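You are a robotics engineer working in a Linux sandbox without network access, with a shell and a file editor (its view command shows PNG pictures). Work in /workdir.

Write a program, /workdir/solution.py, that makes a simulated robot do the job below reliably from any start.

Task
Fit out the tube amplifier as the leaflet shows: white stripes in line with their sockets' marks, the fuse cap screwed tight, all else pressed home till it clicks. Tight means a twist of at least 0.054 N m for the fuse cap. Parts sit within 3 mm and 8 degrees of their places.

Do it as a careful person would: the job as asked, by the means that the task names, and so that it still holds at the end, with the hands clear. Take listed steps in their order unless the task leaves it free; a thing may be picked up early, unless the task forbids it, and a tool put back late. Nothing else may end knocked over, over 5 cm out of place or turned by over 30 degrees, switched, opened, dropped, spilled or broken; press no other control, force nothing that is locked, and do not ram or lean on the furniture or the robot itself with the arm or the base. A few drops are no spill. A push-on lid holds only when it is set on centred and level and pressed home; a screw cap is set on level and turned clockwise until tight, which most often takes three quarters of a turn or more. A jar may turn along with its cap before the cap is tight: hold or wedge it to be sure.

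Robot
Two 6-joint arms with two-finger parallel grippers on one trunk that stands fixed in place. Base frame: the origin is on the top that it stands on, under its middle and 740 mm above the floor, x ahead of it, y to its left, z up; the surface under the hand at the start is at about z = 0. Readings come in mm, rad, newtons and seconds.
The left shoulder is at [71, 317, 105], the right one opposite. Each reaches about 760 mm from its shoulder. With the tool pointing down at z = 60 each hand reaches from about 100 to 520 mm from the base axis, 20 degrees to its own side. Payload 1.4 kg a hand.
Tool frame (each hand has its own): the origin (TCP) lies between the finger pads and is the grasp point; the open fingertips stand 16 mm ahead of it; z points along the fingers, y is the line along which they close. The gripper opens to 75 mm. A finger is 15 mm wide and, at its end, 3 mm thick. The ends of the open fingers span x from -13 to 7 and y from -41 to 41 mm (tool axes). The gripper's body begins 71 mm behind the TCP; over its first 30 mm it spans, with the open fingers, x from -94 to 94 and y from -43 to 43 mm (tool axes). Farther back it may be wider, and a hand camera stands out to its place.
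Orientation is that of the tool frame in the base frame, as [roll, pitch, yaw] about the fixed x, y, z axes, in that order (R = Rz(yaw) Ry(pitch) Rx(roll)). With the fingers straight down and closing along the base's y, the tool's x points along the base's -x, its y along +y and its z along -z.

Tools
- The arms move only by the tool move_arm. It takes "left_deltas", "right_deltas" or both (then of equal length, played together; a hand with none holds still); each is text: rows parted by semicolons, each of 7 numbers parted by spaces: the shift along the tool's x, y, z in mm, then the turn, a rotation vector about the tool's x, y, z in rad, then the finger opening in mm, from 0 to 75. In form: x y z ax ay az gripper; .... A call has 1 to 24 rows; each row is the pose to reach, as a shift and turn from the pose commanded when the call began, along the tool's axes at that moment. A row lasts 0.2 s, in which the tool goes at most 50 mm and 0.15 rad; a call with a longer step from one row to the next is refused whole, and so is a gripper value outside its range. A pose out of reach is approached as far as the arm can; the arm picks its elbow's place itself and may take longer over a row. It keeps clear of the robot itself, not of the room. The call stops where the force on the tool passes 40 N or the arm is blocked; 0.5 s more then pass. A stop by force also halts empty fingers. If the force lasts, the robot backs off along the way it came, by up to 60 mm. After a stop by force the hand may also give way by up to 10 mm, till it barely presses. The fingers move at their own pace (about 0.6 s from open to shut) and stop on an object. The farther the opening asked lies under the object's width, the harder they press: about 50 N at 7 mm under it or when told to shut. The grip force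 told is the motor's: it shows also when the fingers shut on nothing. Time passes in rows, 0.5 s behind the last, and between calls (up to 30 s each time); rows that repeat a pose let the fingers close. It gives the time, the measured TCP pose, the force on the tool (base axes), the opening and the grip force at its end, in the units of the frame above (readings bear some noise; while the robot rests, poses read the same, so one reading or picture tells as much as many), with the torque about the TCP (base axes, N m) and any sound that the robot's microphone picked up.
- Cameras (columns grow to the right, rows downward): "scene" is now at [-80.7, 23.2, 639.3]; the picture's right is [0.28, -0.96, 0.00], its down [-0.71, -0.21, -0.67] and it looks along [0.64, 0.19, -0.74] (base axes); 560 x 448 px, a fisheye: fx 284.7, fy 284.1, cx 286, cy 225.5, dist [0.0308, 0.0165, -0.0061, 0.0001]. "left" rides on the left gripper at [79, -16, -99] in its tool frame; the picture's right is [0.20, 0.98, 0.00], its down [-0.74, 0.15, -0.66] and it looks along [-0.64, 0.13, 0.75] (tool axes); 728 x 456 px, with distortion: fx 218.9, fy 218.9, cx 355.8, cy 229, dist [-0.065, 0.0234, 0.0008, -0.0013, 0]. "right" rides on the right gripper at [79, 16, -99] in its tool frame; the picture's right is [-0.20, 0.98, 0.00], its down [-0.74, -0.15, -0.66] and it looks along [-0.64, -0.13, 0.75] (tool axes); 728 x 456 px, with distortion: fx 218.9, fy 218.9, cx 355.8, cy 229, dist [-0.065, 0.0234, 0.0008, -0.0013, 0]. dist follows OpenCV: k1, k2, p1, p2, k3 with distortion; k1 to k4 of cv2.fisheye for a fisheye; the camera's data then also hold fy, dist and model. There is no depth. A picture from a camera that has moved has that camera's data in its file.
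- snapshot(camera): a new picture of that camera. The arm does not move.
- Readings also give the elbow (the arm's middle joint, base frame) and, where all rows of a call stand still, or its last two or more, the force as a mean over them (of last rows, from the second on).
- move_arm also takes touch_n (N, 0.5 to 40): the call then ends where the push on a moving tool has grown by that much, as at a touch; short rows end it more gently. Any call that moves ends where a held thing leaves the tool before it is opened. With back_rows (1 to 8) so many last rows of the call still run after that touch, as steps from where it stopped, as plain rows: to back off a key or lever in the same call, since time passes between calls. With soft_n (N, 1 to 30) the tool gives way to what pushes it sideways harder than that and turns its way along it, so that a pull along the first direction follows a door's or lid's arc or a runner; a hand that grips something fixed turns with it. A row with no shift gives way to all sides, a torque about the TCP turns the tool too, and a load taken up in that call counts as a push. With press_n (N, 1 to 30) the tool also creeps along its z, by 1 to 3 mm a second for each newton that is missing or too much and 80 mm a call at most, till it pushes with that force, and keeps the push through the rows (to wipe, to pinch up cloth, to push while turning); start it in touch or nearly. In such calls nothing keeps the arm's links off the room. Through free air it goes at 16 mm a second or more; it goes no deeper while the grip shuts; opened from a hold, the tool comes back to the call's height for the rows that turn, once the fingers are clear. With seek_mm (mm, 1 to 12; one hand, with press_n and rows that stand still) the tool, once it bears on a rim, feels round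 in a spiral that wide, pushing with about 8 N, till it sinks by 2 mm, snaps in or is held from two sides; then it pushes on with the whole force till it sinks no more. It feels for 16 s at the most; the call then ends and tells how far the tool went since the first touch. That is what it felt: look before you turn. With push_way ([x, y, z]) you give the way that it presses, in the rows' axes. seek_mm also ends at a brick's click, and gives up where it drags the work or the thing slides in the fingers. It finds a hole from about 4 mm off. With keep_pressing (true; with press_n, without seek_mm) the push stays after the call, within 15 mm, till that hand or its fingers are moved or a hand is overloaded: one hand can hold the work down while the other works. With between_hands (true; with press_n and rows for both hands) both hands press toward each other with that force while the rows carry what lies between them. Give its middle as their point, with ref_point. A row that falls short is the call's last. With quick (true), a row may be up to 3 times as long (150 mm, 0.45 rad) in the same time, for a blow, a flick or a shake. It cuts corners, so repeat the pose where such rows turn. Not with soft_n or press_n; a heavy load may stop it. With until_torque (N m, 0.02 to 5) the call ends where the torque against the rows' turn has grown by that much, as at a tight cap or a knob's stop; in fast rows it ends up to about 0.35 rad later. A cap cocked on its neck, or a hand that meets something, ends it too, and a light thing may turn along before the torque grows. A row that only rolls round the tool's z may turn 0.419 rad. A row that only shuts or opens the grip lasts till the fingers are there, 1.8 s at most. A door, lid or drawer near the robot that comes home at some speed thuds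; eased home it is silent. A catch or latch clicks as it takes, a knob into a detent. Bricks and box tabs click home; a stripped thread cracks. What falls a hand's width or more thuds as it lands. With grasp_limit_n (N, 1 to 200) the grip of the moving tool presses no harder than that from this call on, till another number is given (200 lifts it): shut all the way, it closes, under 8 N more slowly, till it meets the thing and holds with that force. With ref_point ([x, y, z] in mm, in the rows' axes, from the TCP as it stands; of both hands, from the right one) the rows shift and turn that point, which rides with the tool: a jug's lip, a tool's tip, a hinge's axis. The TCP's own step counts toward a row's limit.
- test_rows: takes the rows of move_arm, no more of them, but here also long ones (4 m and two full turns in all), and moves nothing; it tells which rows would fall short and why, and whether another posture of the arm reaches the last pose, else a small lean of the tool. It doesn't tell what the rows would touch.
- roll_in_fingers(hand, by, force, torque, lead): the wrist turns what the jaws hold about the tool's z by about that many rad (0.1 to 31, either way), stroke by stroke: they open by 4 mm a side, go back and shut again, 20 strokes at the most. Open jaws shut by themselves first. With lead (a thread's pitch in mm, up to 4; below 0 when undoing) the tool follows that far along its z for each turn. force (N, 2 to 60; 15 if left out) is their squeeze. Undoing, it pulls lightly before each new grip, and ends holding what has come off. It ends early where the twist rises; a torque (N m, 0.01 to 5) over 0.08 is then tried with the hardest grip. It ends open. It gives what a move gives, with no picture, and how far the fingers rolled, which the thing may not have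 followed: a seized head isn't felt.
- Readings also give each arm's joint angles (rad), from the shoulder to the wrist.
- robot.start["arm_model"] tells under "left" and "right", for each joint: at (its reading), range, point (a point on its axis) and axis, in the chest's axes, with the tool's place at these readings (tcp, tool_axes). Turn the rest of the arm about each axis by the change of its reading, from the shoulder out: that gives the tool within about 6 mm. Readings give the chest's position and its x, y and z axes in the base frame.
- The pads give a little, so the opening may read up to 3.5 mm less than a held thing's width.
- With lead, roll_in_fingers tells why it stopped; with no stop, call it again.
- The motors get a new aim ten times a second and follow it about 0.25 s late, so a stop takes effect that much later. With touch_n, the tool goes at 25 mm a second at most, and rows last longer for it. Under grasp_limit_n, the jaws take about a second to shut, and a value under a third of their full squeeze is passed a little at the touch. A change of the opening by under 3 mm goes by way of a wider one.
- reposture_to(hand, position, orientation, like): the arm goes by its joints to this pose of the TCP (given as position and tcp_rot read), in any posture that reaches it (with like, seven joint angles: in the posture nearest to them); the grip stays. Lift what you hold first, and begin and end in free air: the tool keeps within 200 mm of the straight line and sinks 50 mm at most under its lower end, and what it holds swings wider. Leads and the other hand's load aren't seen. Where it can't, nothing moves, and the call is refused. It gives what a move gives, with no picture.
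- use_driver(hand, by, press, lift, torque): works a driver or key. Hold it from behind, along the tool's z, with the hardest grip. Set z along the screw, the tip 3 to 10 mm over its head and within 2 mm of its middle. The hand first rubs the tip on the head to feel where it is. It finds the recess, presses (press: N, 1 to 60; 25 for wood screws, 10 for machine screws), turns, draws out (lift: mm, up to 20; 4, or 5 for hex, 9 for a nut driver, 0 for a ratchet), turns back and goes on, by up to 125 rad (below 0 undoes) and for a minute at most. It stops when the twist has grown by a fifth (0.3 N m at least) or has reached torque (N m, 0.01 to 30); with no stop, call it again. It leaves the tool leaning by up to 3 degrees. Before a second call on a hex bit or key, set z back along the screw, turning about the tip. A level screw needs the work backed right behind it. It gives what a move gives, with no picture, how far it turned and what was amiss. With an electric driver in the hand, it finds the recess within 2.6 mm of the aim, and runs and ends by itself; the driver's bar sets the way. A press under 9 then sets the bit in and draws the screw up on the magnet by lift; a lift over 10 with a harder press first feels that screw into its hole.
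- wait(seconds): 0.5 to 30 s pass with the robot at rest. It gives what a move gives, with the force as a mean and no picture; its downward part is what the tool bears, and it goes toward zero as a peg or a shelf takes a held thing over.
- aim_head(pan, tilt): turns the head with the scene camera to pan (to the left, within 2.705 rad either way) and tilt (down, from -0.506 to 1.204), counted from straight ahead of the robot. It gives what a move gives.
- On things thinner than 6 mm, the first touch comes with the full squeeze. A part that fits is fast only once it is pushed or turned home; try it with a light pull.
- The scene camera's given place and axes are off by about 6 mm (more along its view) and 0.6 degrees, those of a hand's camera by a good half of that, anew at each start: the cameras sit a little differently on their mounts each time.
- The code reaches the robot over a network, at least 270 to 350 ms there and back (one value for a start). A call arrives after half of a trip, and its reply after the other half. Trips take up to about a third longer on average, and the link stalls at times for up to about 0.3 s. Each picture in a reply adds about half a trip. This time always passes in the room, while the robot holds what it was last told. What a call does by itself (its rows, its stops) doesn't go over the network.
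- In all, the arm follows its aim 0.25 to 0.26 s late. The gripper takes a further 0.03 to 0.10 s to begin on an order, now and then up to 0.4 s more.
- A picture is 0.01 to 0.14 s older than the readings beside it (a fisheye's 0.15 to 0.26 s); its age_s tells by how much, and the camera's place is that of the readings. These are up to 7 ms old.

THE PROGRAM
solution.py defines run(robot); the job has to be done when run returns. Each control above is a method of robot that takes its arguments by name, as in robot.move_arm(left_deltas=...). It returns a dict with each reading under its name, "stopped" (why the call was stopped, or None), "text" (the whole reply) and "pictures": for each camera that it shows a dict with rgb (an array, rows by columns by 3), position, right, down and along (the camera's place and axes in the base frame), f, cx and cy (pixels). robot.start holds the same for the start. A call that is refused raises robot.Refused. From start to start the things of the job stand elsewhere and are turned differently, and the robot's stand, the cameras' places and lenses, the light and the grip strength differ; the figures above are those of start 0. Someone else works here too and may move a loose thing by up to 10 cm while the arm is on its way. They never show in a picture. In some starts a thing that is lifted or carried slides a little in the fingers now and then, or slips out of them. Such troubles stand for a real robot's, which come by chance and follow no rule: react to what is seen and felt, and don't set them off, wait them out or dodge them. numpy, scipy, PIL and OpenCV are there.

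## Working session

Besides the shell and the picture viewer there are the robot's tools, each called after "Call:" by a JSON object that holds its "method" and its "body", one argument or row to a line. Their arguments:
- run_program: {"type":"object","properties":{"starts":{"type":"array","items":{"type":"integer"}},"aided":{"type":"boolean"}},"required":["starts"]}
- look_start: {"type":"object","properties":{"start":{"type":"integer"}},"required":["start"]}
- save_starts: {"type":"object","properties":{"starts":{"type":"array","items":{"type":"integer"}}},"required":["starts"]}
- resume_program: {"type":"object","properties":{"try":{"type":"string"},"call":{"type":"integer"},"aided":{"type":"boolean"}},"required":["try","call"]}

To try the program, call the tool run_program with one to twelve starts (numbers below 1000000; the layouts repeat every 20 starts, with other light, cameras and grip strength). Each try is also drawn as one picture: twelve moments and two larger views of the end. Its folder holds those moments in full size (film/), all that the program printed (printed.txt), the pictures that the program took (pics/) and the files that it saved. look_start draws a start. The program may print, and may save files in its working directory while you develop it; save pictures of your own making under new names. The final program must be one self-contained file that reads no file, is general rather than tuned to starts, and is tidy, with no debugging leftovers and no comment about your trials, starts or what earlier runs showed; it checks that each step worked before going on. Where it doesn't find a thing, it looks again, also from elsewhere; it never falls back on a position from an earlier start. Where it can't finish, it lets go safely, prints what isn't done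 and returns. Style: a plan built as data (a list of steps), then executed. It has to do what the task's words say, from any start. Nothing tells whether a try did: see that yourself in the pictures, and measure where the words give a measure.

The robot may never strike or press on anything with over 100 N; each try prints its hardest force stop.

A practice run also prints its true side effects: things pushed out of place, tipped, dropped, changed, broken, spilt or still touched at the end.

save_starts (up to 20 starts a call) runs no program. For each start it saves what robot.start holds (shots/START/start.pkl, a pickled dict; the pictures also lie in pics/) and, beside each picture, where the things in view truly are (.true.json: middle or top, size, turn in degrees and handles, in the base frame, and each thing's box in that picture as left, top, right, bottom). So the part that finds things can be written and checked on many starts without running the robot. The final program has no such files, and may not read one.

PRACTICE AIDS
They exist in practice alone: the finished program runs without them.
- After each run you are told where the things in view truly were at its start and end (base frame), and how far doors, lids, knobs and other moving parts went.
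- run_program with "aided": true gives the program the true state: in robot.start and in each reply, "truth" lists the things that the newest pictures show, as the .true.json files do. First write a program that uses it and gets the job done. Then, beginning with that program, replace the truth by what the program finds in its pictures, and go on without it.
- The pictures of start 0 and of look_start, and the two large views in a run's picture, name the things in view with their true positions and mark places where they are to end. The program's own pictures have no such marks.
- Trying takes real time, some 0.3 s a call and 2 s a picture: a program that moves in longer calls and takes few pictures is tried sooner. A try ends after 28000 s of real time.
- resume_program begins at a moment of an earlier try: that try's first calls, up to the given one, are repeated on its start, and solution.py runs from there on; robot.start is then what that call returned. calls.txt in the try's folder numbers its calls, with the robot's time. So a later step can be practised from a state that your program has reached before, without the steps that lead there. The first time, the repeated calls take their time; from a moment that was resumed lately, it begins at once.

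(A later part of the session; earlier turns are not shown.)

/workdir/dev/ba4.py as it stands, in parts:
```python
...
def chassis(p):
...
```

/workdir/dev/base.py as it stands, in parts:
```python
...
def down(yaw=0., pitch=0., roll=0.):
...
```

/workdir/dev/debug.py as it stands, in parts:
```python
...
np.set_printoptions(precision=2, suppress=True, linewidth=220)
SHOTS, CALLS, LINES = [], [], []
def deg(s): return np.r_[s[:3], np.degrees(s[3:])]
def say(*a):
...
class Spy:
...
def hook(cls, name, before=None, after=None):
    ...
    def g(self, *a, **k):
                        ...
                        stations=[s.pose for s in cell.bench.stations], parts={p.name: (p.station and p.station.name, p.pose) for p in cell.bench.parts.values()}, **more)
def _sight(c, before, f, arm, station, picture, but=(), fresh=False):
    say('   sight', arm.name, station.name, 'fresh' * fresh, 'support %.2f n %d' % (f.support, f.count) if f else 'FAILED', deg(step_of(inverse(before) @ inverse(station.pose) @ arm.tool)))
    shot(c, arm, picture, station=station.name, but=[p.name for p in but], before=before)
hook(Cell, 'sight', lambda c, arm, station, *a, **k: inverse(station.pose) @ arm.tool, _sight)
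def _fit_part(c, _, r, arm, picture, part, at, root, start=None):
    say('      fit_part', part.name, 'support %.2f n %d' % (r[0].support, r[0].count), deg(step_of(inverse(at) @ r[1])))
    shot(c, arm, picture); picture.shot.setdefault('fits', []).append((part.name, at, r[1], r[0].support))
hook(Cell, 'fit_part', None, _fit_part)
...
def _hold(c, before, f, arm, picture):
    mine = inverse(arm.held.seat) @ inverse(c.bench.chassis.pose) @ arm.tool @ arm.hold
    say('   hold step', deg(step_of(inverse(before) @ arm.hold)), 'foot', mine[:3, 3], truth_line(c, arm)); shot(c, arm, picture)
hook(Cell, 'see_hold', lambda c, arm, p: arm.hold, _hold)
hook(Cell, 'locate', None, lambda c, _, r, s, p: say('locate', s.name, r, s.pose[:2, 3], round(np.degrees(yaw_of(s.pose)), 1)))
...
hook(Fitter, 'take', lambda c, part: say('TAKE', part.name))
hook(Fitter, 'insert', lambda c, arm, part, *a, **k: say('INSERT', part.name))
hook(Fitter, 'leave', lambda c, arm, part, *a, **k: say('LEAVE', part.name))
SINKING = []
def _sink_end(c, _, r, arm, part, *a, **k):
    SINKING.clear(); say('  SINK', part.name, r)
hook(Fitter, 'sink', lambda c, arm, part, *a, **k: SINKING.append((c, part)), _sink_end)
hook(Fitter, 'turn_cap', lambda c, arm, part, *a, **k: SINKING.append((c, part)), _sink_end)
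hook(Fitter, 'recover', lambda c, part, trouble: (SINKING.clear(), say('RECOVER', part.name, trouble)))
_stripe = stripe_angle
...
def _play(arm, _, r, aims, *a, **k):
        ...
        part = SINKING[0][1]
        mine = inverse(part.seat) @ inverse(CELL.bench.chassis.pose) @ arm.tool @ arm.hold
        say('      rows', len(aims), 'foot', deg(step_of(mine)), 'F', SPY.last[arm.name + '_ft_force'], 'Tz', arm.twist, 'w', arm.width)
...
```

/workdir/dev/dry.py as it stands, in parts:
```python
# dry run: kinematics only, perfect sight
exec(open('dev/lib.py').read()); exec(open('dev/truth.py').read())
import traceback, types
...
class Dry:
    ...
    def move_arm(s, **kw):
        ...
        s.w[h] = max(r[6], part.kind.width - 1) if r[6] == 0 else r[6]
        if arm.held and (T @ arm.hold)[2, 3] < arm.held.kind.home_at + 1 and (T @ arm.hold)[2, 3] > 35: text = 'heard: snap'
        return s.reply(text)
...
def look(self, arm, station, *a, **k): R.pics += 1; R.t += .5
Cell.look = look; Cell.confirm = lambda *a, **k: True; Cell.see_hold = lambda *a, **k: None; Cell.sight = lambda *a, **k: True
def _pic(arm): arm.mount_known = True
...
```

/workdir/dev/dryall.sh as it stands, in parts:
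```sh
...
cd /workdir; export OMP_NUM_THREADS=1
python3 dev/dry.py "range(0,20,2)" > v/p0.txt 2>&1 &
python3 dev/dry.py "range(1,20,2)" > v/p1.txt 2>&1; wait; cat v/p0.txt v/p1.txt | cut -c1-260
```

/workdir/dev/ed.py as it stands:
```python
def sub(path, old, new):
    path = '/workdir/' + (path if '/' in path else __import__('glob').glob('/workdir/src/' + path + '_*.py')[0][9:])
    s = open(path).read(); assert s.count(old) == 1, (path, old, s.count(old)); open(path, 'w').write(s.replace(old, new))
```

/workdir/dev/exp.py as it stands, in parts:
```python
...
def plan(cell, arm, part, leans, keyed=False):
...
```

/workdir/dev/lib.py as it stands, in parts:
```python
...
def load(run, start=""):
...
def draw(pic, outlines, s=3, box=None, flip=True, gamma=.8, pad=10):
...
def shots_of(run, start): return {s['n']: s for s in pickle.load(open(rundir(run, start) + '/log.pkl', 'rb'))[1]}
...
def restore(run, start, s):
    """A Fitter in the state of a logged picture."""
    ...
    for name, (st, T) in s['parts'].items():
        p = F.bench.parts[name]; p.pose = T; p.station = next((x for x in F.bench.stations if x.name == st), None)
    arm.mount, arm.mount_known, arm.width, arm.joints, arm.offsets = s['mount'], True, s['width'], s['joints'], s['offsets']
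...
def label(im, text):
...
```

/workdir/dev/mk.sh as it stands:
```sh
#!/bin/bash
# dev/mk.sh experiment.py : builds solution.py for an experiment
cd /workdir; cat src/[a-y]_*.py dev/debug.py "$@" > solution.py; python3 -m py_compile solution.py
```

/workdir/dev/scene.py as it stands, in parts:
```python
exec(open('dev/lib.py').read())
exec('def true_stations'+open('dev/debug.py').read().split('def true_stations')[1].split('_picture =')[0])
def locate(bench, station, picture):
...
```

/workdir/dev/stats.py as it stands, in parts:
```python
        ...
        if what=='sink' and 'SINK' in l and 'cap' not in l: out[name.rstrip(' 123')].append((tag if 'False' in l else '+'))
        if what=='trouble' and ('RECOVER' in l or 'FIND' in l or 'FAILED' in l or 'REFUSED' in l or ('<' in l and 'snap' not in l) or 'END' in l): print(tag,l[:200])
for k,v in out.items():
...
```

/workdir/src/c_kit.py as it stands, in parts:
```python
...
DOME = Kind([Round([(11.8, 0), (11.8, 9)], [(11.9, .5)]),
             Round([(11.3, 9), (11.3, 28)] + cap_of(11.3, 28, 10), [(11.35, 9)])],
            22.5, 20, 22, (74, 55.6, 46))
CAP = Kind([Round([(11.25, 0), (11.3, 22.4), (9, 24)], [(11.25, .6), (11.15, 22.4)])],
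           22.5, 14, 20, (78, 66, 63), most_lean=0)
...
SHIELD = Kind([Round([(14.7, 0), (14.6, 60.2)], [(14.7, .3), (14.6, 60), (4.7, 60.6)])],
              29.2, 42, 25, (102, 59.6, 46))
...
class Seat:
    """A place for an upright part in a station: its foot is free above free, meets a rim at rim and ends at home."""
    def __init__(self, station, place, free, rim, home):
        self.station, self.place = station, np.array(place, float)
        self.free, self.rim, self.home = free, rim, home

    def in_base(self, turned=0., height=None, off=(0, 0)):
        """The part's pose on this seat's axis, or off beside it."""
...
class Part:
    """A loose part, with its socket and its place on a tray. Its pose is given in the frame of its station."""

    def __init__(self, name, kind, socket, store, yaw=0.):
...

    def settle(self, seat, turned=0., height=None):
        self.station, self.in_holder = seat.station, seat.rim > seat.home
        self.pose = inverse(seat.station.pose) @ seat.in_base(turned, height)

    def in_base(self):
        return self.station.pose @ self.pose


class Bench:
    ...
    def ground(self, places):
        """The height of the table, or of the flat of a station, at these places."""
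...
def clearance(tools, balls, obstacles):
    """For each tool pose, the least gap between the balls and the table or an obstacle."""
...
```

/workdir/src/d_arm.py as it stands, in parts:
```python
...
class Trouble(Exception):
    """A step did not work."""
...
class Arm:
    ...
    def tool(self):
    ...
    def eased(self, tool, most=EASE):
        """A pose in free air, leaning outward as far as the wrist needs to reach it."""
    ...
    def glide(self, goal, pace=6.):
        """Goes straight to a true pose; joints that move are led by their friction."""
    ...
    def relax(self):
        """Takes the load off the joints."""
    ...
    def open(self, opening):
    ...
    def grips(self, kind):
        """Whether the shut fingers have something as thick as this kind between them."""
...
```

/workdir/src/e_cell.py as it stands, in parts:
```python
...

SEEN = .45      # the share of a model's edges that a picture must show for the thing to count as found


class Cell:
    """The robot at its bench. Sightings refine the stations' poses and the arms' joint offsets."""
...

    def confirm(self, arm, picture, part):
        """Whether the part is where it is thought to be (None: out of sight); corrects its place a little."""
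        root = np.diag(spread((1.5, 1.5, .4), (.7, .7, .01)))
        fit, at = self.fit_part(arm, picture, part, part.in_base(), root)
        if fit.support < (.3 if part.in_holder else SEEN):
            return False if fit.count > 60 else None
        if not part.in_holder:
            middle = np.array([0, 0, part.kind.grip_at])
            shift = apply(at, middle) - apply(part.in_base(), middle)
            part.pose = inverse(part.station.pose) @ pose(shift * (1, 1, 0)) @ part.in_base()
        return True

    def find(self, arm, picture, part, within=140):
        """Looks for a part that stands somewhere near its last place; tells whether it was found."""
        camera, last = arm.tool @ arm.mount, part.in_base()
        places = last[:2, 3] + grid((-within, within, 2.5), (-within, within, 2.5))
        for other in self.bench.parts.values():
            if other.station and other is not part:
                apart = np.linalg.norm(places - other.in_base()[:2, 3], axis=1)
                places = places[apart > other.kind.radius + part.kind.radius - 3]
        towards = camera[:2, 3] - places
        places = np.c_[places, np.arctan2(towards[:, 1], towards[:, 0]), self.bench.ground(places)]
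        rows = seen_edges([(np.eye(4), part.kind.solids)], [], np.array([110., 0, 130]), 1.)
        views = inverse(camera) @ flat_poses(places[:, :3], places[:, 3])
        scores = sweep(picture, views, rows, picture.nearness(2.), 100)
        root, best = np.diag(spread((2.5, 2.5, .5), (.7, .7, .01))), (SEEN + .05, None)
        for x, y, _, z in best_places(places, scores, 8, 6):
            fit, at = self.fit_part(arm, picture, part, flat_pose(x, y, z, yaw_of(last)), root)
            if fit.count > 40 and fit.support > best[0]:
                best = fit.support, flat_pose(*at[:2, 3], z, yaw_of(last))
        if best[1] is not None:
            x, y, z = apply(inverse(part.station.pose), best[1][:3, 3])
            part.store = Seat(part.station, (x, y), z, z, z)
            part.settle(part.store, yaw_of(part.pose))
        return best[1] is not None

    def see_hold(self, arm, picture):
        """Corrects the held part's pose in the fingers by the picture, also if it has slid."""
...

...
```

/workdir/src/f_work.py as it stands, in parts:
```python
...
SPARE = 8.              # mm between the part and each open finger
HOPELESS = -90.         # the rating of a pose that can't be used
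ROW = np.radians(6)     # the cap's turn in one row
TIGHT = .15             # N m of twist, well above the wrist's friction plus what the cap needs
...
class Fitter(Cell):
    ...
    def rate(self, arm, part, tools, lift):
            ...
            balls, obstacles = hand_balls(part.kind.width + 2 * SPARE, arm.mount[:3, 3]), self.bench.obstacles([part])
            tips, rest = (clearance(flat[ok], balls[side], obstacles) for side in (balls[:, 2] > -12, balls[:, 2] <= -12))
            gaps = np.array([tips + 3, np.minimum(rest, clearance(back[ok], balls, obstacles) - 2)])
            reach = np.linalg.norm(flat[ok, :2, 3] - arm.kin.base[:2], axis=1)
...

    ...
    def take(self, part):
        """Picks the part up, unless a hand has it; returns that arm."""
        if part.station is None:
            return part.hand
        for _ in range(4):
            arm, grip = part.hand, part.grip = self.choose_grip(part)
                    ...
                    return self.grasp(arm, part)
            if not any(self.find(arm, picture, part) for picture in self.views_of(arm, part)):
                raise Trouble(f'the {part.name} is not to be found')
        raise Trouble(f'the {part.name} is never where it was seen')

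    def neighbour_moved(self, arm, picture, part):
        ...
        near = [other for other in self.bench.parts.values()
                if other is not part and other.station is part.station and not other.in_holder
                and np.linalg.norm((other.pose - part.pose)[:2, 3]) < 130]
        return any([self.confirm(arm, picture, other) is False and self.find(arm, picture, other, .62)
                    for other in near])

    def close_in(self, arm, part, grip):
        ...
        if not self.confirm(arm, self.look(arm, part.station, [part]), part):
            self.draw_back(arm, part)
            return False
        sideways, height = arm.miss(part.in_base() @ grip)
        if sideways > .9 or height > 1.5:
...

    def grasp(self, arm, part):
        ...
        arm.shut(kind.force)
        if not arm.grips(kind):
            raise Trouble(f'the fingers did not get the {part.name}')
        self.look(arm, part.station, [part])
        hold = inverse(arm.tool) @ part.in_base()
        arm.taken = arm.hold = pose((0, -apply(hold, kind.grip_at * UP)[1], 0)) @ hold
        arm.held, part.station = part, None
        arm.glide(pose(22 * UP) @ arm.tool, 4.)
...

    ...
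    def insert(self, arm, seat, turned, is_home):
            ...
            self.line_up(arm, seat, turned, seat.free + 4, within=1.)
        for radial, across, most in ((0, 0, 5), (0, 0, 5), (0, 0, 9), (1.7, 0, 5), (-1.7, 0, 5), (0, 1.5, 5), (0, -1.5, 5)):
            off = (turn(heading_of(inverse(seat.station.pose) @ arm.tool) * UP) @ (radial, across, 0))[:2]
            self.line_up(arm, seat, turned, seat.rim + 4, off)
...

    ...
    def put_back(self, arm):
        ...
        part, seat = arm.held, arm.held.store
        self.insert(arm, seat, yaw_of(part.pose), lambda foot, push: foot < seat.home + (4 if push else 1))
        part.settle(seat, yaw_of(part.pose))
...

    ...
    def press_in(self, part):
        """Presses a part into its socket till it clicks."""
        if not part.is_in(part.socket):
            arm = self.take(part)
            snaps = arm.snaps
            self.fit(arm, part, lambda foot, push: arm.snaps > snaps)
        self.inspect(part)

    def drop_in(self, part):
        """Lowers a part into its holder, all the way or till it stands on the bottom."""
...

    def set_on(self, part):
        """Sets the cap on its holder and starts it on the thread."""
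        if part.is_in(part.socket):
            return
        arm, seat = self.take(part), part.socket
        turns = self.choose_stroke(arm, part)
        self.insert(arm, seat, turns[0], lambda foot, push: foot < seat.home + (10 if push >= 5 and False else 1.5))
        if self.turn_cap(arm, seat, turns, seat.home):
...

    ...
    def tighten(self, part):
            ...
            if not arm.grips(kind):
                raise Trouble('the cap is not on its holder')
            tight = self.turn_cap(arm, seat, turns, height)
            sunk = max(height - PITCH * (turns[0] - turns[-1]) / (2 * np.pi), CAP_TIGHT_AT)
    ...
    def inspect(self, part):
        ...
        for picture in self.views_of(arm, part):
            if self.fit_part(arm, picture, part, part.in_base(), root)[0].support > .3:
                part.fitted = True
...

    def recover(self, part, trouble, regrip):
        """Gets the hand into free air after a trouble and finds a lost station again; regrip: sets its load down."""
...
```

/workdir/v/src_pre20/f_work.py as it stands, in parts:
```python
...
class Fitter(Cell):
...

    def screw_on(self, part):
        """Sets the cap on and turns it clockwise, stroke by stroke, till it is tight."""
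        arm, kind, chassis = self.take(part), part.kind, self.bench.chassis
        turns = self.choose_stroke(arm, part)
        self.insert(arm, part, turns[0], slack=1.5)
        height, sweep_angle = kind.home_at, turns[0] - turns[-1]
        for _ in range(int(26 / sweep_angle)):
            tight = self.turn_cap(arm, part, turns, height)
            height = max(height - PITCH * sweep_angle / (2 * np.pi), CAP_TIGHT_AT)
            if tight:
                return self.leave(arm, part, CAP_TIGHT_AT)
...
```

```bash
cd /workdir && export OMP_NUM_THREADS=1 && python3 - <<'EOF'
exec(open('/workdir/dev/ed.py').read())
sub('c', '''    """A loose part, with its socket and its place on a tray. Its pose is given in the frame of its station."""
''', '''    """A loose part. seat: where it stands (None in the hand), at first its store and at last its socket."""
''')
sub('c', '''        self.station, self.in_holder = seat.station, seat.rim > seat.home
        self.pose = inverse(seat.station.pose) @ seat.in_base(turned, height)

''', '''        """Notes that it stands in this seat; its pose is kept in the frame of the seat's station."""
        self.seat, self.pose = seat, inverse(seat.station.pose) @ seat.in_base(turned, height)

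    @property
    def station(self):
        return self.seat and self.seat.station

''')
sub('c', '''        self.free, self.rim, self.home = free, rim, home
''', '''        self.free, self.rim, self.home, self.flat = free, rim, home, rim == home
''')
s = open('src/e_cell.py').read()
a, b = s.index('    def confirm('), s.index('    def see_hold(')
s = s[:a] + '''    def confirm(self, arm, picture, part):
        """Whether the part is where it is thought to be; corrects the place of one that stands free a little."""
        fit, at = self.fit_part(arm, picture, part, part.in_base(), STANDING)
        if part.seat.flat and fit.support > SEEN:
            middle = np.array([0, 0, part.kind.grip_at])
            shift = apply(at, middle) - apply(part.in_base(), middle)
            part.pose = inverse(part.station.pose) @ pose(shift * (1, 1, 0)) @ part.in_base()
        return fit.support > (SEEN if part.seat.flat else FAINT)

    def misses(self, arm, picture, part):
        """Whether the picture shows a part's place well, but not the part."""
        fit, _ = self.fit_part(arm, picture, part, part.in_base(), STANDING)
        return fit.count > 60 and fit.support < FAINT

    def find(self, arm, picture, part, least=.5):
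        """Looks for a part that stands somewhere near its last place; tells whether it was found."""
        camera, last = arm.tool @ arm.mount, part.in_base()
        places = last[:2, 3] + grid((-140, 140, 2.5), (-140, 140, 2.5))
        for other in self.bench.parts.values():
            if other.seat and (other is not part or not part.seat.flat):
                apart = np.linalg.norm(places - other.in_base()[:2, 3], axis=1)
                places = places[apart > other.kind.radius + part.kind.radius - 3]
        towards = camera[:2, 3] - places
        places = np.c_[places, np.arctan2(towards[:, 1], towards[:, 0]), self.bench.ground(places)]
        rows = seen_edges([(np.eye(4), part.kind.solids)], [], np.array([110., 0, 130]), 1.)
        views = inverse(camera) @ flat_poses(places[:, :3], places[:, 3])
        scores = sweep(picture, views, rows, picture.nearness(2.), 100)
        root, found = np.diag(spread((2.5, 2.5, .5), (.7, .7, .01))), False
        for x, y, _, z in best_places(places, scores, 8, 6):
            fit, at = self.fit_part(arm, picture, part, flat_pose(x, y, z, yaw_of(last)), root)
            if fit.count > 40 and fit.support > least:
                least, found = fit.support, True
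                part.store = Seat(part.station, apply(inverse(part.station.pose), at[:3, 3])[:2], z, z, z)
                part.settle(part.store, yaw_of(part.pose))
        return found

''' + s[b:]
open('src/e_cell.py', 'w').write(s)
sub('e', '''SEEN = .45      # the share of a model's edges that a picture must show for the thing to count as found
''', '''SEEN = .45      # the share of a model's edges that a picture must show for the thing to count as found
FAINT = .3      # the same for a thing that can only be at one place
STANDING = np.diag(spread((1.5, 1.5, .4), (.7, .7, .01)))       # how far a standing part may be off
''')
sub('f', '''        if part.station is None:
            return part.hand
''', '''        if part.seat is None:
            return part.hand
''')
sub('f', '''            if not any(self.find(arm, picture, part) for picture in self.views_of(arm, part)):
''', '''            if not any(self.confirm(arm, view, part) or self.find(arm, view, part) for view in self.views_of(arm, part)):
''')
sub('f', '''other.station is part.station and not other.in_holder''', '''other.station is part.station and other.seat.flat''')
sub('f', '''        return any([self.confirm(arm, picture, other) is False and self.find(arm, picture, other, .62)
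                    for other in near])
''', '''        return any([self.misses(arm, picture, other) and self.find(arm, picture, other, .62) for other in near])
''')
sub('f', 'arm.held, part.station = part, None', 'arm.held, part.seat = part, None')
sub('f', 'foot < seat.home + (4 if push else 1))', 'foot < seat.home + 1 + .8 * push)')
sub('f', '''        if not part.is_in(part.socket):
            arm = self''', '''        if part.seat is not part.socket:
            arm = self''')
sub('f', '''        if not part.is_in(part.socket):
            self.fit''', '''        if part.seat is not part.socket:
            self.fit''')
sub('f', '''    def set_on(self, part):
        """Sets the cap on its holder and starts it on the thread."""
        if part.is_in(part.socket):
            return
''', '''    def screw_on(self, part):
        """Screws the cap on its holder till it is tight."""
        if part.seat is not part.socket:
            self.set_on(part)
        self.tighten(part)
        self.inspect(part)

    def set_on(self, part):
        """Sets the cap on its holder and starts it on the thread."""
''')
sub('f', '(10 if push >= 5 and False else 1.5))', '1.5)')
sub('f', '''                raise Trouble('the cap is not on its holder')
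''', '''                self.inspect(part)
                raise Trouble('the fingers did not get the cap')
''')
sub('f', '''                self.draw_back(arm, part)
                return self.inspect(part)
''', '''                return self.draw_back(arm, part)
''')
sub('f', '''            if not arm.grips(kind):
                self.inspect(part)
''', '''            if not arm.grips(kind):
                self.let_go(arm, part)
                self.draw_back(arm, part)
                self.inspect(part)
''')
sub('f', '.support > .3:', '.support > FAINT:')
s = open('src/f_work.py').read()
a = s.index('    def recover(')
s = s[:a] + '''    def free(self, arm, part):
        """Gets a hand into free air, with the part if it still has it."""
        if arm.held and not arm.grips(part.kind):
            arm.held = None
            part.settle(part.store, yaw_of(part.pose))
        if arm.held:
            arm.relax()
            aside, height = self.foot(arm, part.socket)
            rise = part.socket.free + 6 - height if aside < 15 else 0
            arm.glide(arm.eased(pose(max(rise, 15) * UP) @ arm.tool))
            return
        if arm.opening == 0:
            self.let_go(arm, part)
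        if arm.tool[2, 3] < 150:
            self.draw_back(arm, part)

    def recover(self, part, trouble, regrip):
        """Frees the hand after a trouble, and finds a lost station again; regrip: it also sets its load down."""
        arm = part.hand
        if arm:
            self.free(arm, part)
        if isinstance(trouble, Lost):
            for each in self.arms:
                self.park(each)
            self.locate_all([trouble.station])
        elif arm and (regrip or not arm.held):
            part.shunned.append((arm, part.grip))
        if regrip and arm and arm.held:
            self.put_back(arm)

    def carry_out(self, action, part):
        """Does one step of the plan. After a trouble it tries again, also with other grips; at last it lets go."""
        trouble = None
        for attempt in range(ATTEMPTS + 2):
            try:
                if trouble:
                    self.recover(part, trouble, regrip=attempt % 2 == 0 or attempt >= ATTEMPTS)
                if attempt >= ATTEMPTS:
                    break
                return getattr(self, action)(part)
            except Trouble as error:
                trouble = error
                print(f'{part.name}: {trouble}')
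        raise trouble

    def finish(self):
        """Takes the hands clear."""
        for arm in self.arms:
            try:
                self.park(arm)
            except Trouble as trouble:
                print(f'while clearing the {arm.name} hand: {trouble}')


'''
open('src/f_work.py', 'w').write(s)
sub('f', '''HOPELESS = -90. ''', '''ATTEMPTS = 6            # at one step of the plan
HOPELESS = -90. ''')
# dev tools
sub('dev/debug.py', "def _sight(c, before, f, arm, station, picture, but=(), fresh=False):\n", "def _sight(c, before, f, arm, station, picture, but=()):\n    before, fresh = before\n")
sub('dev/debug.py', "lambda c, arm, station, *a, **k: inverse(station.pose) @ arm.tool, _sight", "lambda c, arm, station, *a, **k: (inverse(station.pose) @ arm.tool, arm.travelled), _sight")
sub('dev/debug.py', "mine = inverse(arm.held.seat) @ inverse(c.bench.chassis.pose) @ arm.tool @ arm.hold\n    say('   hold step'", "mine = inverse(arm.held.socket.in_base()) @ arm.tool @ arm.hold\n    say('   hold step'")
sub('dev/debug.py', "lambda c, arm, part, *a, **k: say('INSERT', part.name)", "lambda c, arm, seat, *a, **k: say('INSERT', arm.held.name, 'BACK' * (seat is arm.held.store))")
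sub('dev/debug.py', "hook(Fitter, 'leave', lambda c, arm, part, *a, **k: say('LEAVE', part.name))", "hook(Fitter, 'inspect', lambda c, part: say('LEAVE', part.name))")
sub('dev/debug.py', """def _sink_end(c, _, r, arm, part, *a, **k):
    SINKING.clear(); say('  SINK', part.name, r)""", """def _sink_end(c, _, r, arm, seat, *a, **k):
    SINKING.clear(); say('  SINK', arm.held.name if arm.held else 'fuse cap', r)""")
sub('dev/debug.py', "lambda c, part, trouble: (SINK", "lambda c, part, trouble, regrip: (SINK")
sub('dev/debug.py', "say('RECOVER', part.name, trouble)", "say('RECOVER', part.name, trouble, regrip)")
sub('dev/debug.py', "mine = inverse(part.seat) @ inverse(CELL.bench.chassis.pose) @ arm.tool @ arm.hold", "mine = inverse(part.in_base()) @ arm.tool @ arm.hold")
sub('dev/debug.py', """    say('      fit_part', part.name, 'support %.2f n %d' % (r[0].support, r[0].count), deg(step_of(inverse(at) @ r[1])))
""", """    if arm.held is part: SLIDES.append('%.2f/%d' % (r[0].support, r[0].count))
    else: say('      fit_part', part.name, 'support %.2f n %d' % (r[0].support, r[0].count), deg(step_of(inverse(at) @ r[1])))
""")
sub('dev/debug.py', "SHOTS, CALLS, LINES = [], [], []", "SHOTS, CALLS, LINES, SLIDES = [], [], [], []")
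sub('dev/debug.py', """    say('   hold step', deg(step_of(inverse(before) @ arm.hold)),""", """    say('      slides', ' '.join(SLIDES), 'SLID' * int(abs((inverse(before[1]) @ arm.taken)[2, 3]) > .01)); SLIDES.clear(); before = before[0]
    say('   hold step', deg(step_of(inverse(before) @ arm.hold)),""")
sub('dev/debug.py', "lambda c, arm, p: arm.hold, _hold", "lambda c, arm, p: (arm.hold, arm.taken), _hold")
sub('dev/lib.py', "p.station = next((x for x in F.bench.stations if x.name == st), None)", "p.seat = st and (p.socket if st == 'chassis' else p.store)")
sub('dev/dry.py', "arm.held.kind.home_at", "arm.held.socket.home")
sub('dev/dry.py', "Cell.confirm = lambda *a, **k: True;", "Cell.confirm = lambda *a, **k: True; Cell.misses = lambda *a, **k: False;")
sub('dev/stats.py', "'RECOVER' in l or", "'RECOVER' in l or 'SLID' in l or 'TROUBLE' in l or")
EOF
grep -n "in_holder\|\.seat\b\|came_from\|home_at\|free_at\|rim_at\|fresh=" src/*.py dev/debug.py | cut -c1-140; awk 'length>120{print FILENAME": "FNR}' src/*.py; dev/dryall.sh
```

```text
src/c_kit.py:137:        self.seat, self.pose = seat, inverse(seat.station.pose) @ seat.in_base(turned, height)
src/c_kit.py:141:        return self.seat and self.seat.station
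src/e_cell.py:142:        if part.seat.flat and fit.support > SEEN:
src/e_cell.py:146:        return fit.support > (SEEN if part.seat.flat else FAINT)
src/e_cell.py:158:            if other.seat and (other is not part or not part.seat.flat):
src/f_work.py:99:        if part.seat is None:
src/f_work.py:118:                if other is not part and other.station is part.station and other.seat.flat
src/f_work.py:143:        arm.held, part.seat = part, None
src/f_work.py:232:        if part.seat is not part.socket:
src/f_work.py:240:        if part.seat is not part.socket:
src/f_work.py:246:        if part.seat is not part.socket:
src/f_work.py: 45
src/f_work.py: 111
src/f_work.py: 196
0 ok sim 850 calls 326 pics 107 worst gap (1.7, 'fuse cap', ['screw_on', 'tighten', 'turn_cap']) cpu 14
2 ok sim 882 calls 338 pics 108 worst gap (1.8, 'fuse cap', ['screw_on', 'tighten', 'turn_cap']) cpu 15
4 ok sim 853 calls 328 pics 107 worst gap (1.7, 'fuse cap', ['screw_on', 'tighten', 'turn_cap']) cpu 15
6 ok sim 849 calls 327 pics 107 worst gap (1.7, 'fuse cap', ['screw_on', 'tighten', 'turn_cap']) cpu 15
8 ok sim 854 calls 329 pics 107 worst gap (1.8, 'fuse cap', ['screw_on', 'tighten', 'turn_cap']) cpu 15
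10 ok sim 861 calls 331 pics 107 worst gap (1.8, 'fuse cap', ['screw_on', 'tighten', 'turn_cap']) cpu 14
12 ok sim 858 calls 328 pics 107 worst gap (1.7, 'fuse cap', ['screw_on', 'tighten', 'turn_cap']) cpu 15
14 ok sim 848 calls 327 pics 107 worst gap (1.7, 'fuse cap', ['screw_on', 'tighten', 'turn_cap']) cpu 14
16 ok sim 848 calls 328 pics 107 worst gap (1.7, 'fuse cap', ['screw_on', 'tighten', 'turn_cap']) cpu 15
18 ok sim 834 calls 324 pics 107 worst gap (1.7, 'fuse cap', ['screw_on', 'tighten', 'turn_cap']) cpu 15
1 ok sim 870 calls 331 pics 107 worst gap (1.8, 'fuse cap', ['screw_on', 'tighten', 'turn_cap']) cpu 15
3 ok sim 855 calls 327 pics 107 worst gap (1.7, 'fuse cap', ['screw_on', 'tighten', 'turn_cap']) cpu 15
5 ok sim 861 calls 331 pics 107 worst gap (1.8, 'fuse cap', ['screw_on', 'tighten', 'turn_cap']) cpu 15
7 ok sim 862 calls 331 pics 107 worst gap (1.8, 'fuse cap', ['screw_on', 'tighten', 'turn_cap']) cpu 15
9 ok sim 836 calls 325 pics 107 worst gap (1.7, 'fuse cap', ['screw_on', 'tighten', 'turn_cap']) cpu 15
11 ok sim 881 calls 339 pics 108 worst gap (1.8, 'fuse cap', ['screw_on', 'tighten', 'turn_cap']) cpu 15
13 ok sim 854 calls 328 pics 107 worst gap (1.8, 'fuse cap', ['screw_on', 'tighten', 'turn_cap']) cpu 15
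15 ok sim 861 calls 331 pics 107 worst gap (1.8, 'fuse cap', ['screw_on', 'tighten', 'turn_cap']) cpu 15
17 ok sim 864 calls 331 pics 107 worst gap (1.7, 'fuse cap', ['screw_on', 'tighten', 'turn_cap']) cpu 15
19 ok sim 858 calls 328 pics 107 worst gap (1.7, 'fuse cap', ['screw_on', 'tighten', 'turn_cap']) cpu 16
```

```bash
cd /workdir && export OMP_NUM_THREADS=1 && cat > dev/recheck.py <<'EOF'
exec(open('dev/lib.py').read())
import collections
K=collections.defaultdict(list); M=collections.defaultdict(list)
for st in eval(sys.argv[1]):
    for n,s in shots_of(19,st).items():
        if s['held'] or not s.get('fits'): continue
        F,arm,pic=restore(19,st,s); name,at,found,sup=s['fits'][0]; part=F.bench.parts[name]
        if s['station']=='chassis': root=np.diag(spread((.3,.3,1.),(.5,.5,.01)))
        else: root=STANDING
        f,_=F.fit_part(arm,pic,part,at,root); K[name.rstrip(' 123'),s['station'][0]=='c'].append((sup,f.support))
        if s['station']!='chassis':
            for o in F.bench.parts.values():
                if o is not part and o.station is part.station and o.seat.flat and np.linalg.norm((o.pose-part.pose)[:2,3])<130:
                    f,_=F.fit_part(arm,pic,o,o.in_base(),STANDING)
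                    keep=o.pose; o.pose=o.pose@flat_pose(-22,15); g,_=F.fit_part(arm,pic,o,o.in_base(),STANDING); o.pose=keep
                    M[o.name.rstrip(' 123')].append((f.support,f.count,g.support,g.count))
for k,v in sorted(K.items()): v=np.array(v); print(k,len(v),'old mean/min',v[:,0].mean().round(2),v[:,0].min().round(2),'new',v[:,1].mean().round(2),v[:,1].min().round(2))
for k,v in M.items():
    v=np.array(v); ok=v[:,1]>60; o2=v[:,3]>60; print('neighbour',k,len(v),'well seen',ok.sum(),'support pct',np.percentile(v[ok,0],[0,5,50]),'absent',np.percentile(v[o2,2],[50,90,100]))
EOF
python3 dev/recheck.py "range(28,34)" > v/p0.txt 2>&1 & python3 dev/recheck.py "range(34,40)" > v/p1.txt 2>&1; wait; paste -d'\n' v/p0.txt v/p1.txt | head -60
```

```text
('bulb', False) 12 old mean/min 0.5 0.39 new 0.46 0.33
('bulb', False) 12 old mean/min 0.5 0.35 new 0.46 0.37
('bulb', True) 6 old mean/min 0.6 0.48 new 0.65 0.57
('bulb', True) 6 old mean/min 0.61 0.55 new 0.65 0.61
('capacitor', False) 12 old mean/min 0.68 0.51 new 0.69 0.51
('capacitor', False) 12 old mean/min 0.69 0.64 new 0.69 0.63
('capacitor', True) 6 old mean/min 0.68 0.63 new 0.68 0.62
('capacitor', True) 6 old mean/min 0.66 0.61 new 0.66 0.61
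('dome', False) 14 old mean/min 0.68 0.1 new 0.71 0.09
('dome', False) 14 old mean/min 0.7 0.1 new 0.72 0.11
('dome', True) 6 old mean/min 0.74 0.71 new 0.77 0.74
('dome', True) 6 old mean/min 0.75 0.72 new 0.78 0.76
('fuse', False) 12 old mean/min 0.69 0.56 new 0.71 0.58
('fuse', False) 12 old mean/min 0.7 0.55 new 0.71 0.57
('fuse', True) 6 old mean/min 0.75 0.7 new 0.74 0.67
('fuse', True) 6 old mean/min 0.7 0.59 new 0.69 0.56
('fuse cap', False) 12 old mean/min 0.78 0.68 new 0.78 0.69
('fuse cap', False) 12 old mean/min 0.76 0.65 new 0.77 0.66
('fuse cap', True) 6 old mean/min 0.75 0.71 new 0.77 0.73
('fuse cap', True) 6 old mean/min 0.76 0.74 new 0.79 0.76
('knob', False) 24 old mean/min 0.75 0.62 new 0.75 0.58
('knob', False) 24 old mean/min 0.71 0.54 new 0.69 0.53
('knob', True) 12 old mean/min 0.81 0.7 new 0.82 0.71
('knob', True) 12 old mean/min 0.81 0.74 new 0.81 0.75
('output tube', False) 24 old mean/min 0.64 0.57 new 0.63 0.57
('output tube', False) 24 old mean/min 0.64 0.5 new 0.64 0.5
('output tube', True) 12 old mean/min 0.6 0.52 new 0.59 0.53
('output tube', True) 12 old mean/min 0.6 0.53 new 0.6 0.53
('rectifier', False) 12 old mean/min 0.6 0.52 new 0.6 0.52
('rectifier', False) 12 old mean/min 0.59 0.51 new 0.58 0.49
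('rectifier', True) 6 old mean/min 0.68 0.59 new 0.68 0.6
('rectifier', True) 6 old mean/min 0.68 0.64 new 0.68 0.64
('shield', False) 36 old mean/min 0.78 0.69 new 0.78 0.69
('shield', False) 36 old mean/min 0.77 0.68 new 0.77 0.68
('shield', True) 18 old mean/min 0.68 0.47 new 0.67 0.47
('shield', True) 18 old mean/min 0.67 0.52 new 0.67 0.53
('small tube', False) 36 old mean/min 0.62 0.43 new 0.62 0.43
('small tube', False) 36 old mean/min 0.61 0.47 new 0.61 0.46
('small tube', True) 18 old mean/min 0.59 0.52 new 0.6 0.49
('small tube', True) 18 old mean/min 0.58 0.49 new 0.59 0.51
neighbour dome 12 well seen 12 support pct [0.55 0.57 0.7 ] absent [0.08 0.09 0.09]
neighbour dome 12 well seen 12 support pct [0.59 0.61 0.68] absent [0.09 0.11 0.13]
neighbour fuse cap 38 well seen 30 support pct [0.76 0.77 0.85] absent [0.27 0.34 0.42]
neighbour fuse cap 36 well seen 28 support pct [0.71 0.74 0.8 ] absent [0.25 0.35 0.37]
neighbour knob 12 well seen 12 support pct [0.71 0.72 0.84] absent [0.25 0.29 0.31]
neighbour knob 12 well seen 9 support pct [0.72 0.73 0.8 ] absent [0.25 0.32 0.36]
neighbour shield 108 well seen 103 support pct [0.45 0.66 0.79] absent [0.25 0.44 0.84]
neighbour shield 110 well seen 106 support pct [0.65 0.67 0.77] absent [0.24 0.46 0.77]
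```

```bash
cd /workdir && export OMP_NUM_THREADS=1 && cat > dev/bulbs.py <<'EOF'
exec(open('dev/lib.py').read())
R=[]
for run,sts in ((19,range(28,40)),):
  for st in sts:
    for n,s in shots_of(run,st).items():
        if s['held'] or not s.get('fits') or s['fits'][0][0]!='bulb' or s['station']=='chassis': continue
        F,arm,pic=restore(run,st,s); part=F.bench.parts['bulb']
        f,_=F.fit_part(arm,pic,part,part.in_base(),STANDING); R.append((f.support,st,n,pic,f))
R.sort(key=lambda r:r[0]); ims=[]
for sup,st,n,pic,f in R[:4]+R[-2:]:
    P=f.outline.pixels; c=P.mean(0).astype(int); box=(c[0]-22,c[1]-26,c[0]+22,c[1]+26)
    ims.append(np.vstack([label(draw(pic,[],5,box),'%d %d %.2f'%(st,n,sup)),draw(pic,[(P,f.weight)],5,box)]))
cv2.imwrite('v/a.png',np.hstack(ims))
EOF
python3 dev/bulbs.py
```

```text
(no output)
```

View /workdir/v/a.png

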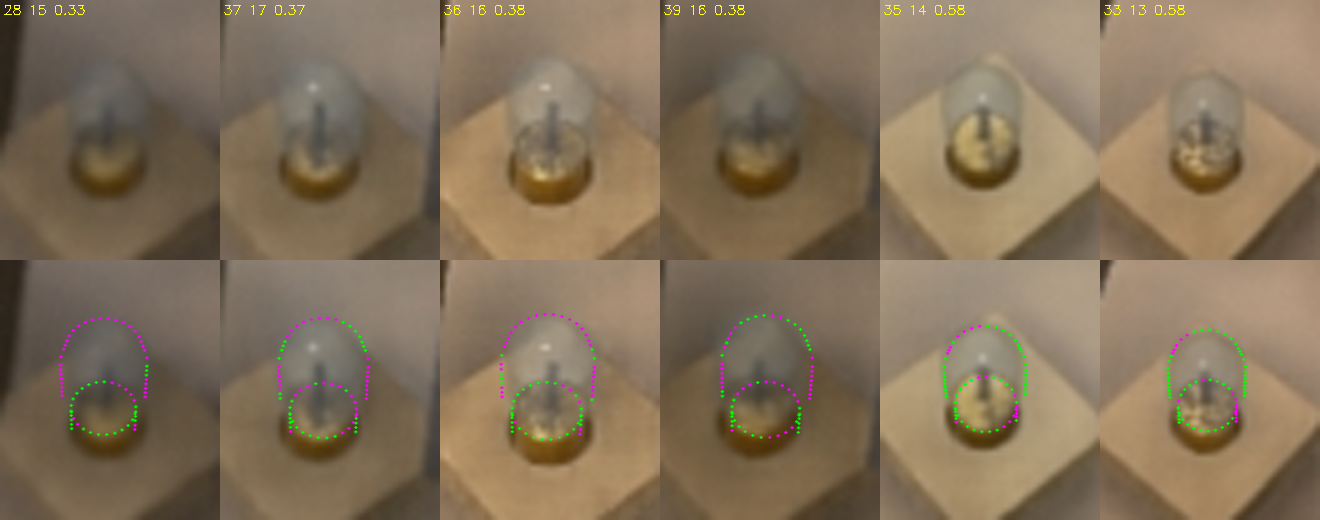

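```bash
cd /workdir && export OMP_NUM_THREADS=1 && cat > dev/absent.py <<'EOF'
exec(open('dev/lib.py').read())
import collections
K=collections.defaultdict(list)
for st in eval(sys.argv[1]):
    for n,s in shots_of(19,st).items():
        if s['held'] or not s.get('fits'): continue
        F,arm,pic=restore(19,st,s); me=F.bench.parts[s['fits'][0][0]]
        for o in F.bench.parts.values():
            if o is me: continue
            if s['station']=='chassis':
                if o.seat is o.socket or np.linalg.norm(o.socket.place-me.socket.place)>75: continue
                if o.kind in (DOME,CAP,SHIELD) and not any(p.seat is p.socket and (p.socket.place==o.socket.place).all() for p in F.bench.parts.values()): continue
                f,_=F.fit_part(arm,pic,o,o.socket.in_base(),np.diag(spread((.3,.3,1.),(.5,.5,.01))))
            else:
                if o.seat is o.store or o.store.station is not me.station or o.store.flat or np.linalg.norm(o.store.place-me.store.place)>75: continue
                f,_=F.fit_part(arm,pic,o,o.store.in_base(),STANDING)
            if f.count>40: K[o.name.rstrip(' 123'),s['station'][0]=='c'].append(f.support)
pickle.dump(dict(K),open(sys.argv[2],'wb'))
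EOF
python3 dev/absent.py "range(28,34)" v/k0.pkl & python3 dev/absent.py "range(34,40)" v/k1.pkl; wait; python3 - <<'EOF'
import pickle,numpy as np
a,b=[pickle.load(open('/workdir/v/k%d.pkl'%k,'rb')) for k in (0,1)]
for k in sorted(a): v=a[k]+b.get(k,[]); print(k,len(v),np.percentile(v,[10,50,90,100]).round(2))
EOF
```

```text
('bulb', False) 40 [0.27 0.3  0.49 0.59]
('capacitor', False) 24 [0.12 0.17 0.22 0.25]
('capacitor', True) 12 [0.21 0.26 0.29 0.37]
('dome', True) 24 [0.18 0.23 0.29 0.34]
('fuse', False) 24 [0.12 0.16 0.24 0.27]
('fuse', True) 12 [0.26 0.3  0.34 0.37]
('fuse cap', True) 24 [0.09 0.17 0.23 0.29]
('knob', True) 36 [0.07 0.09 0.15 0.24]
('output tube', False) 24 [0.09 0.18 0.26 0.3 ]
('output tube', True) 80 [0.19 0.24 0.33 0.44]
('rectifier', False) 24 [0.1  0.12 0.17 0.23]
('rectifier', True) 48 [0.16 0.29 0.38 0.43]
('shield', True) 84 [0.15 0.19 0.27 0.37]
('small tube', False) 120 [0.08 0.1  0.14 0.17]
('small tube', True) 100 [0.18 0.23 0.3  0.37]
```

```bash
cd /workdir && export OMP_NUM_THREADS=1 && python3 - <<'EOF'
exec(open('/workdir/dev/ed.py').read())
sub('e', '''FAINT = .3      # the same for a thing that can only be at one place
''', '''STILL = .4      # the same for a part that was there a moment ago
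FAINT = .25     # and for one that sits in its holder, where the fingers will tell
''')
sub('e', "fit.count > 60 and fit.support < FAINT", "fit.count > 60 and fit.support < STILL")
sub('f', ".support > FAINT:", ".support > STILL:")
sub('f', '''            tips, rest = (clearance(flat[ok], balls[side], obstacles) for side in (balls[:, 2] > -12, balls[:, 2] <= -12))
''', '''            tips, rest = (clearance(flat[ok], balls[(balls[:, 2] > -12) == tip], obstacles) for tip in (True, False))
''')
sub('f', '''            if not any(self.confirm(arm, view, part) or self.find(arm, view, part) for view in self.views_of(arm, part)):
''', '''            views = self.views_of(arm, part)
            if not any(self.confirm(arm, view, part) or self.find(arm, view, part) for view in views):
''')
sub('f', '''        for radial, across, most in ((0, 0, 5), (0, 0, 5), (0, 0, 9), (1.7, 0, 5), (-1.7, 0, 5), (0, 1.5, 5), (0, -1.5, 5)):
''', '''        for radial, across, most in TRIES:
''')
sub('f', '''ROW = np''', '''# The tries at a seat: mm off its axis (along the hand's heading, and across), and newtons at most on its rim.
TRIES = [(0, 0, 5), (0, 0, 5), (0, 0, 9), (1.7, 0, 5), (-1.7, 0, 5), (0, 1.5, 5), (0, -1.5, 5)]
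ROW = np''')
EOF
awk 'length>120{print FILENAME": "FNR}' src/*.py; python3 dev/dry.py "[3]"; dev/mk.sh
```

```text
3 ok sim 855 calls 327 pics 107 worst gap (1.7, 'fuse cap', ['screw_on', 'tighten', 'turn_cap']) cpu 14
```

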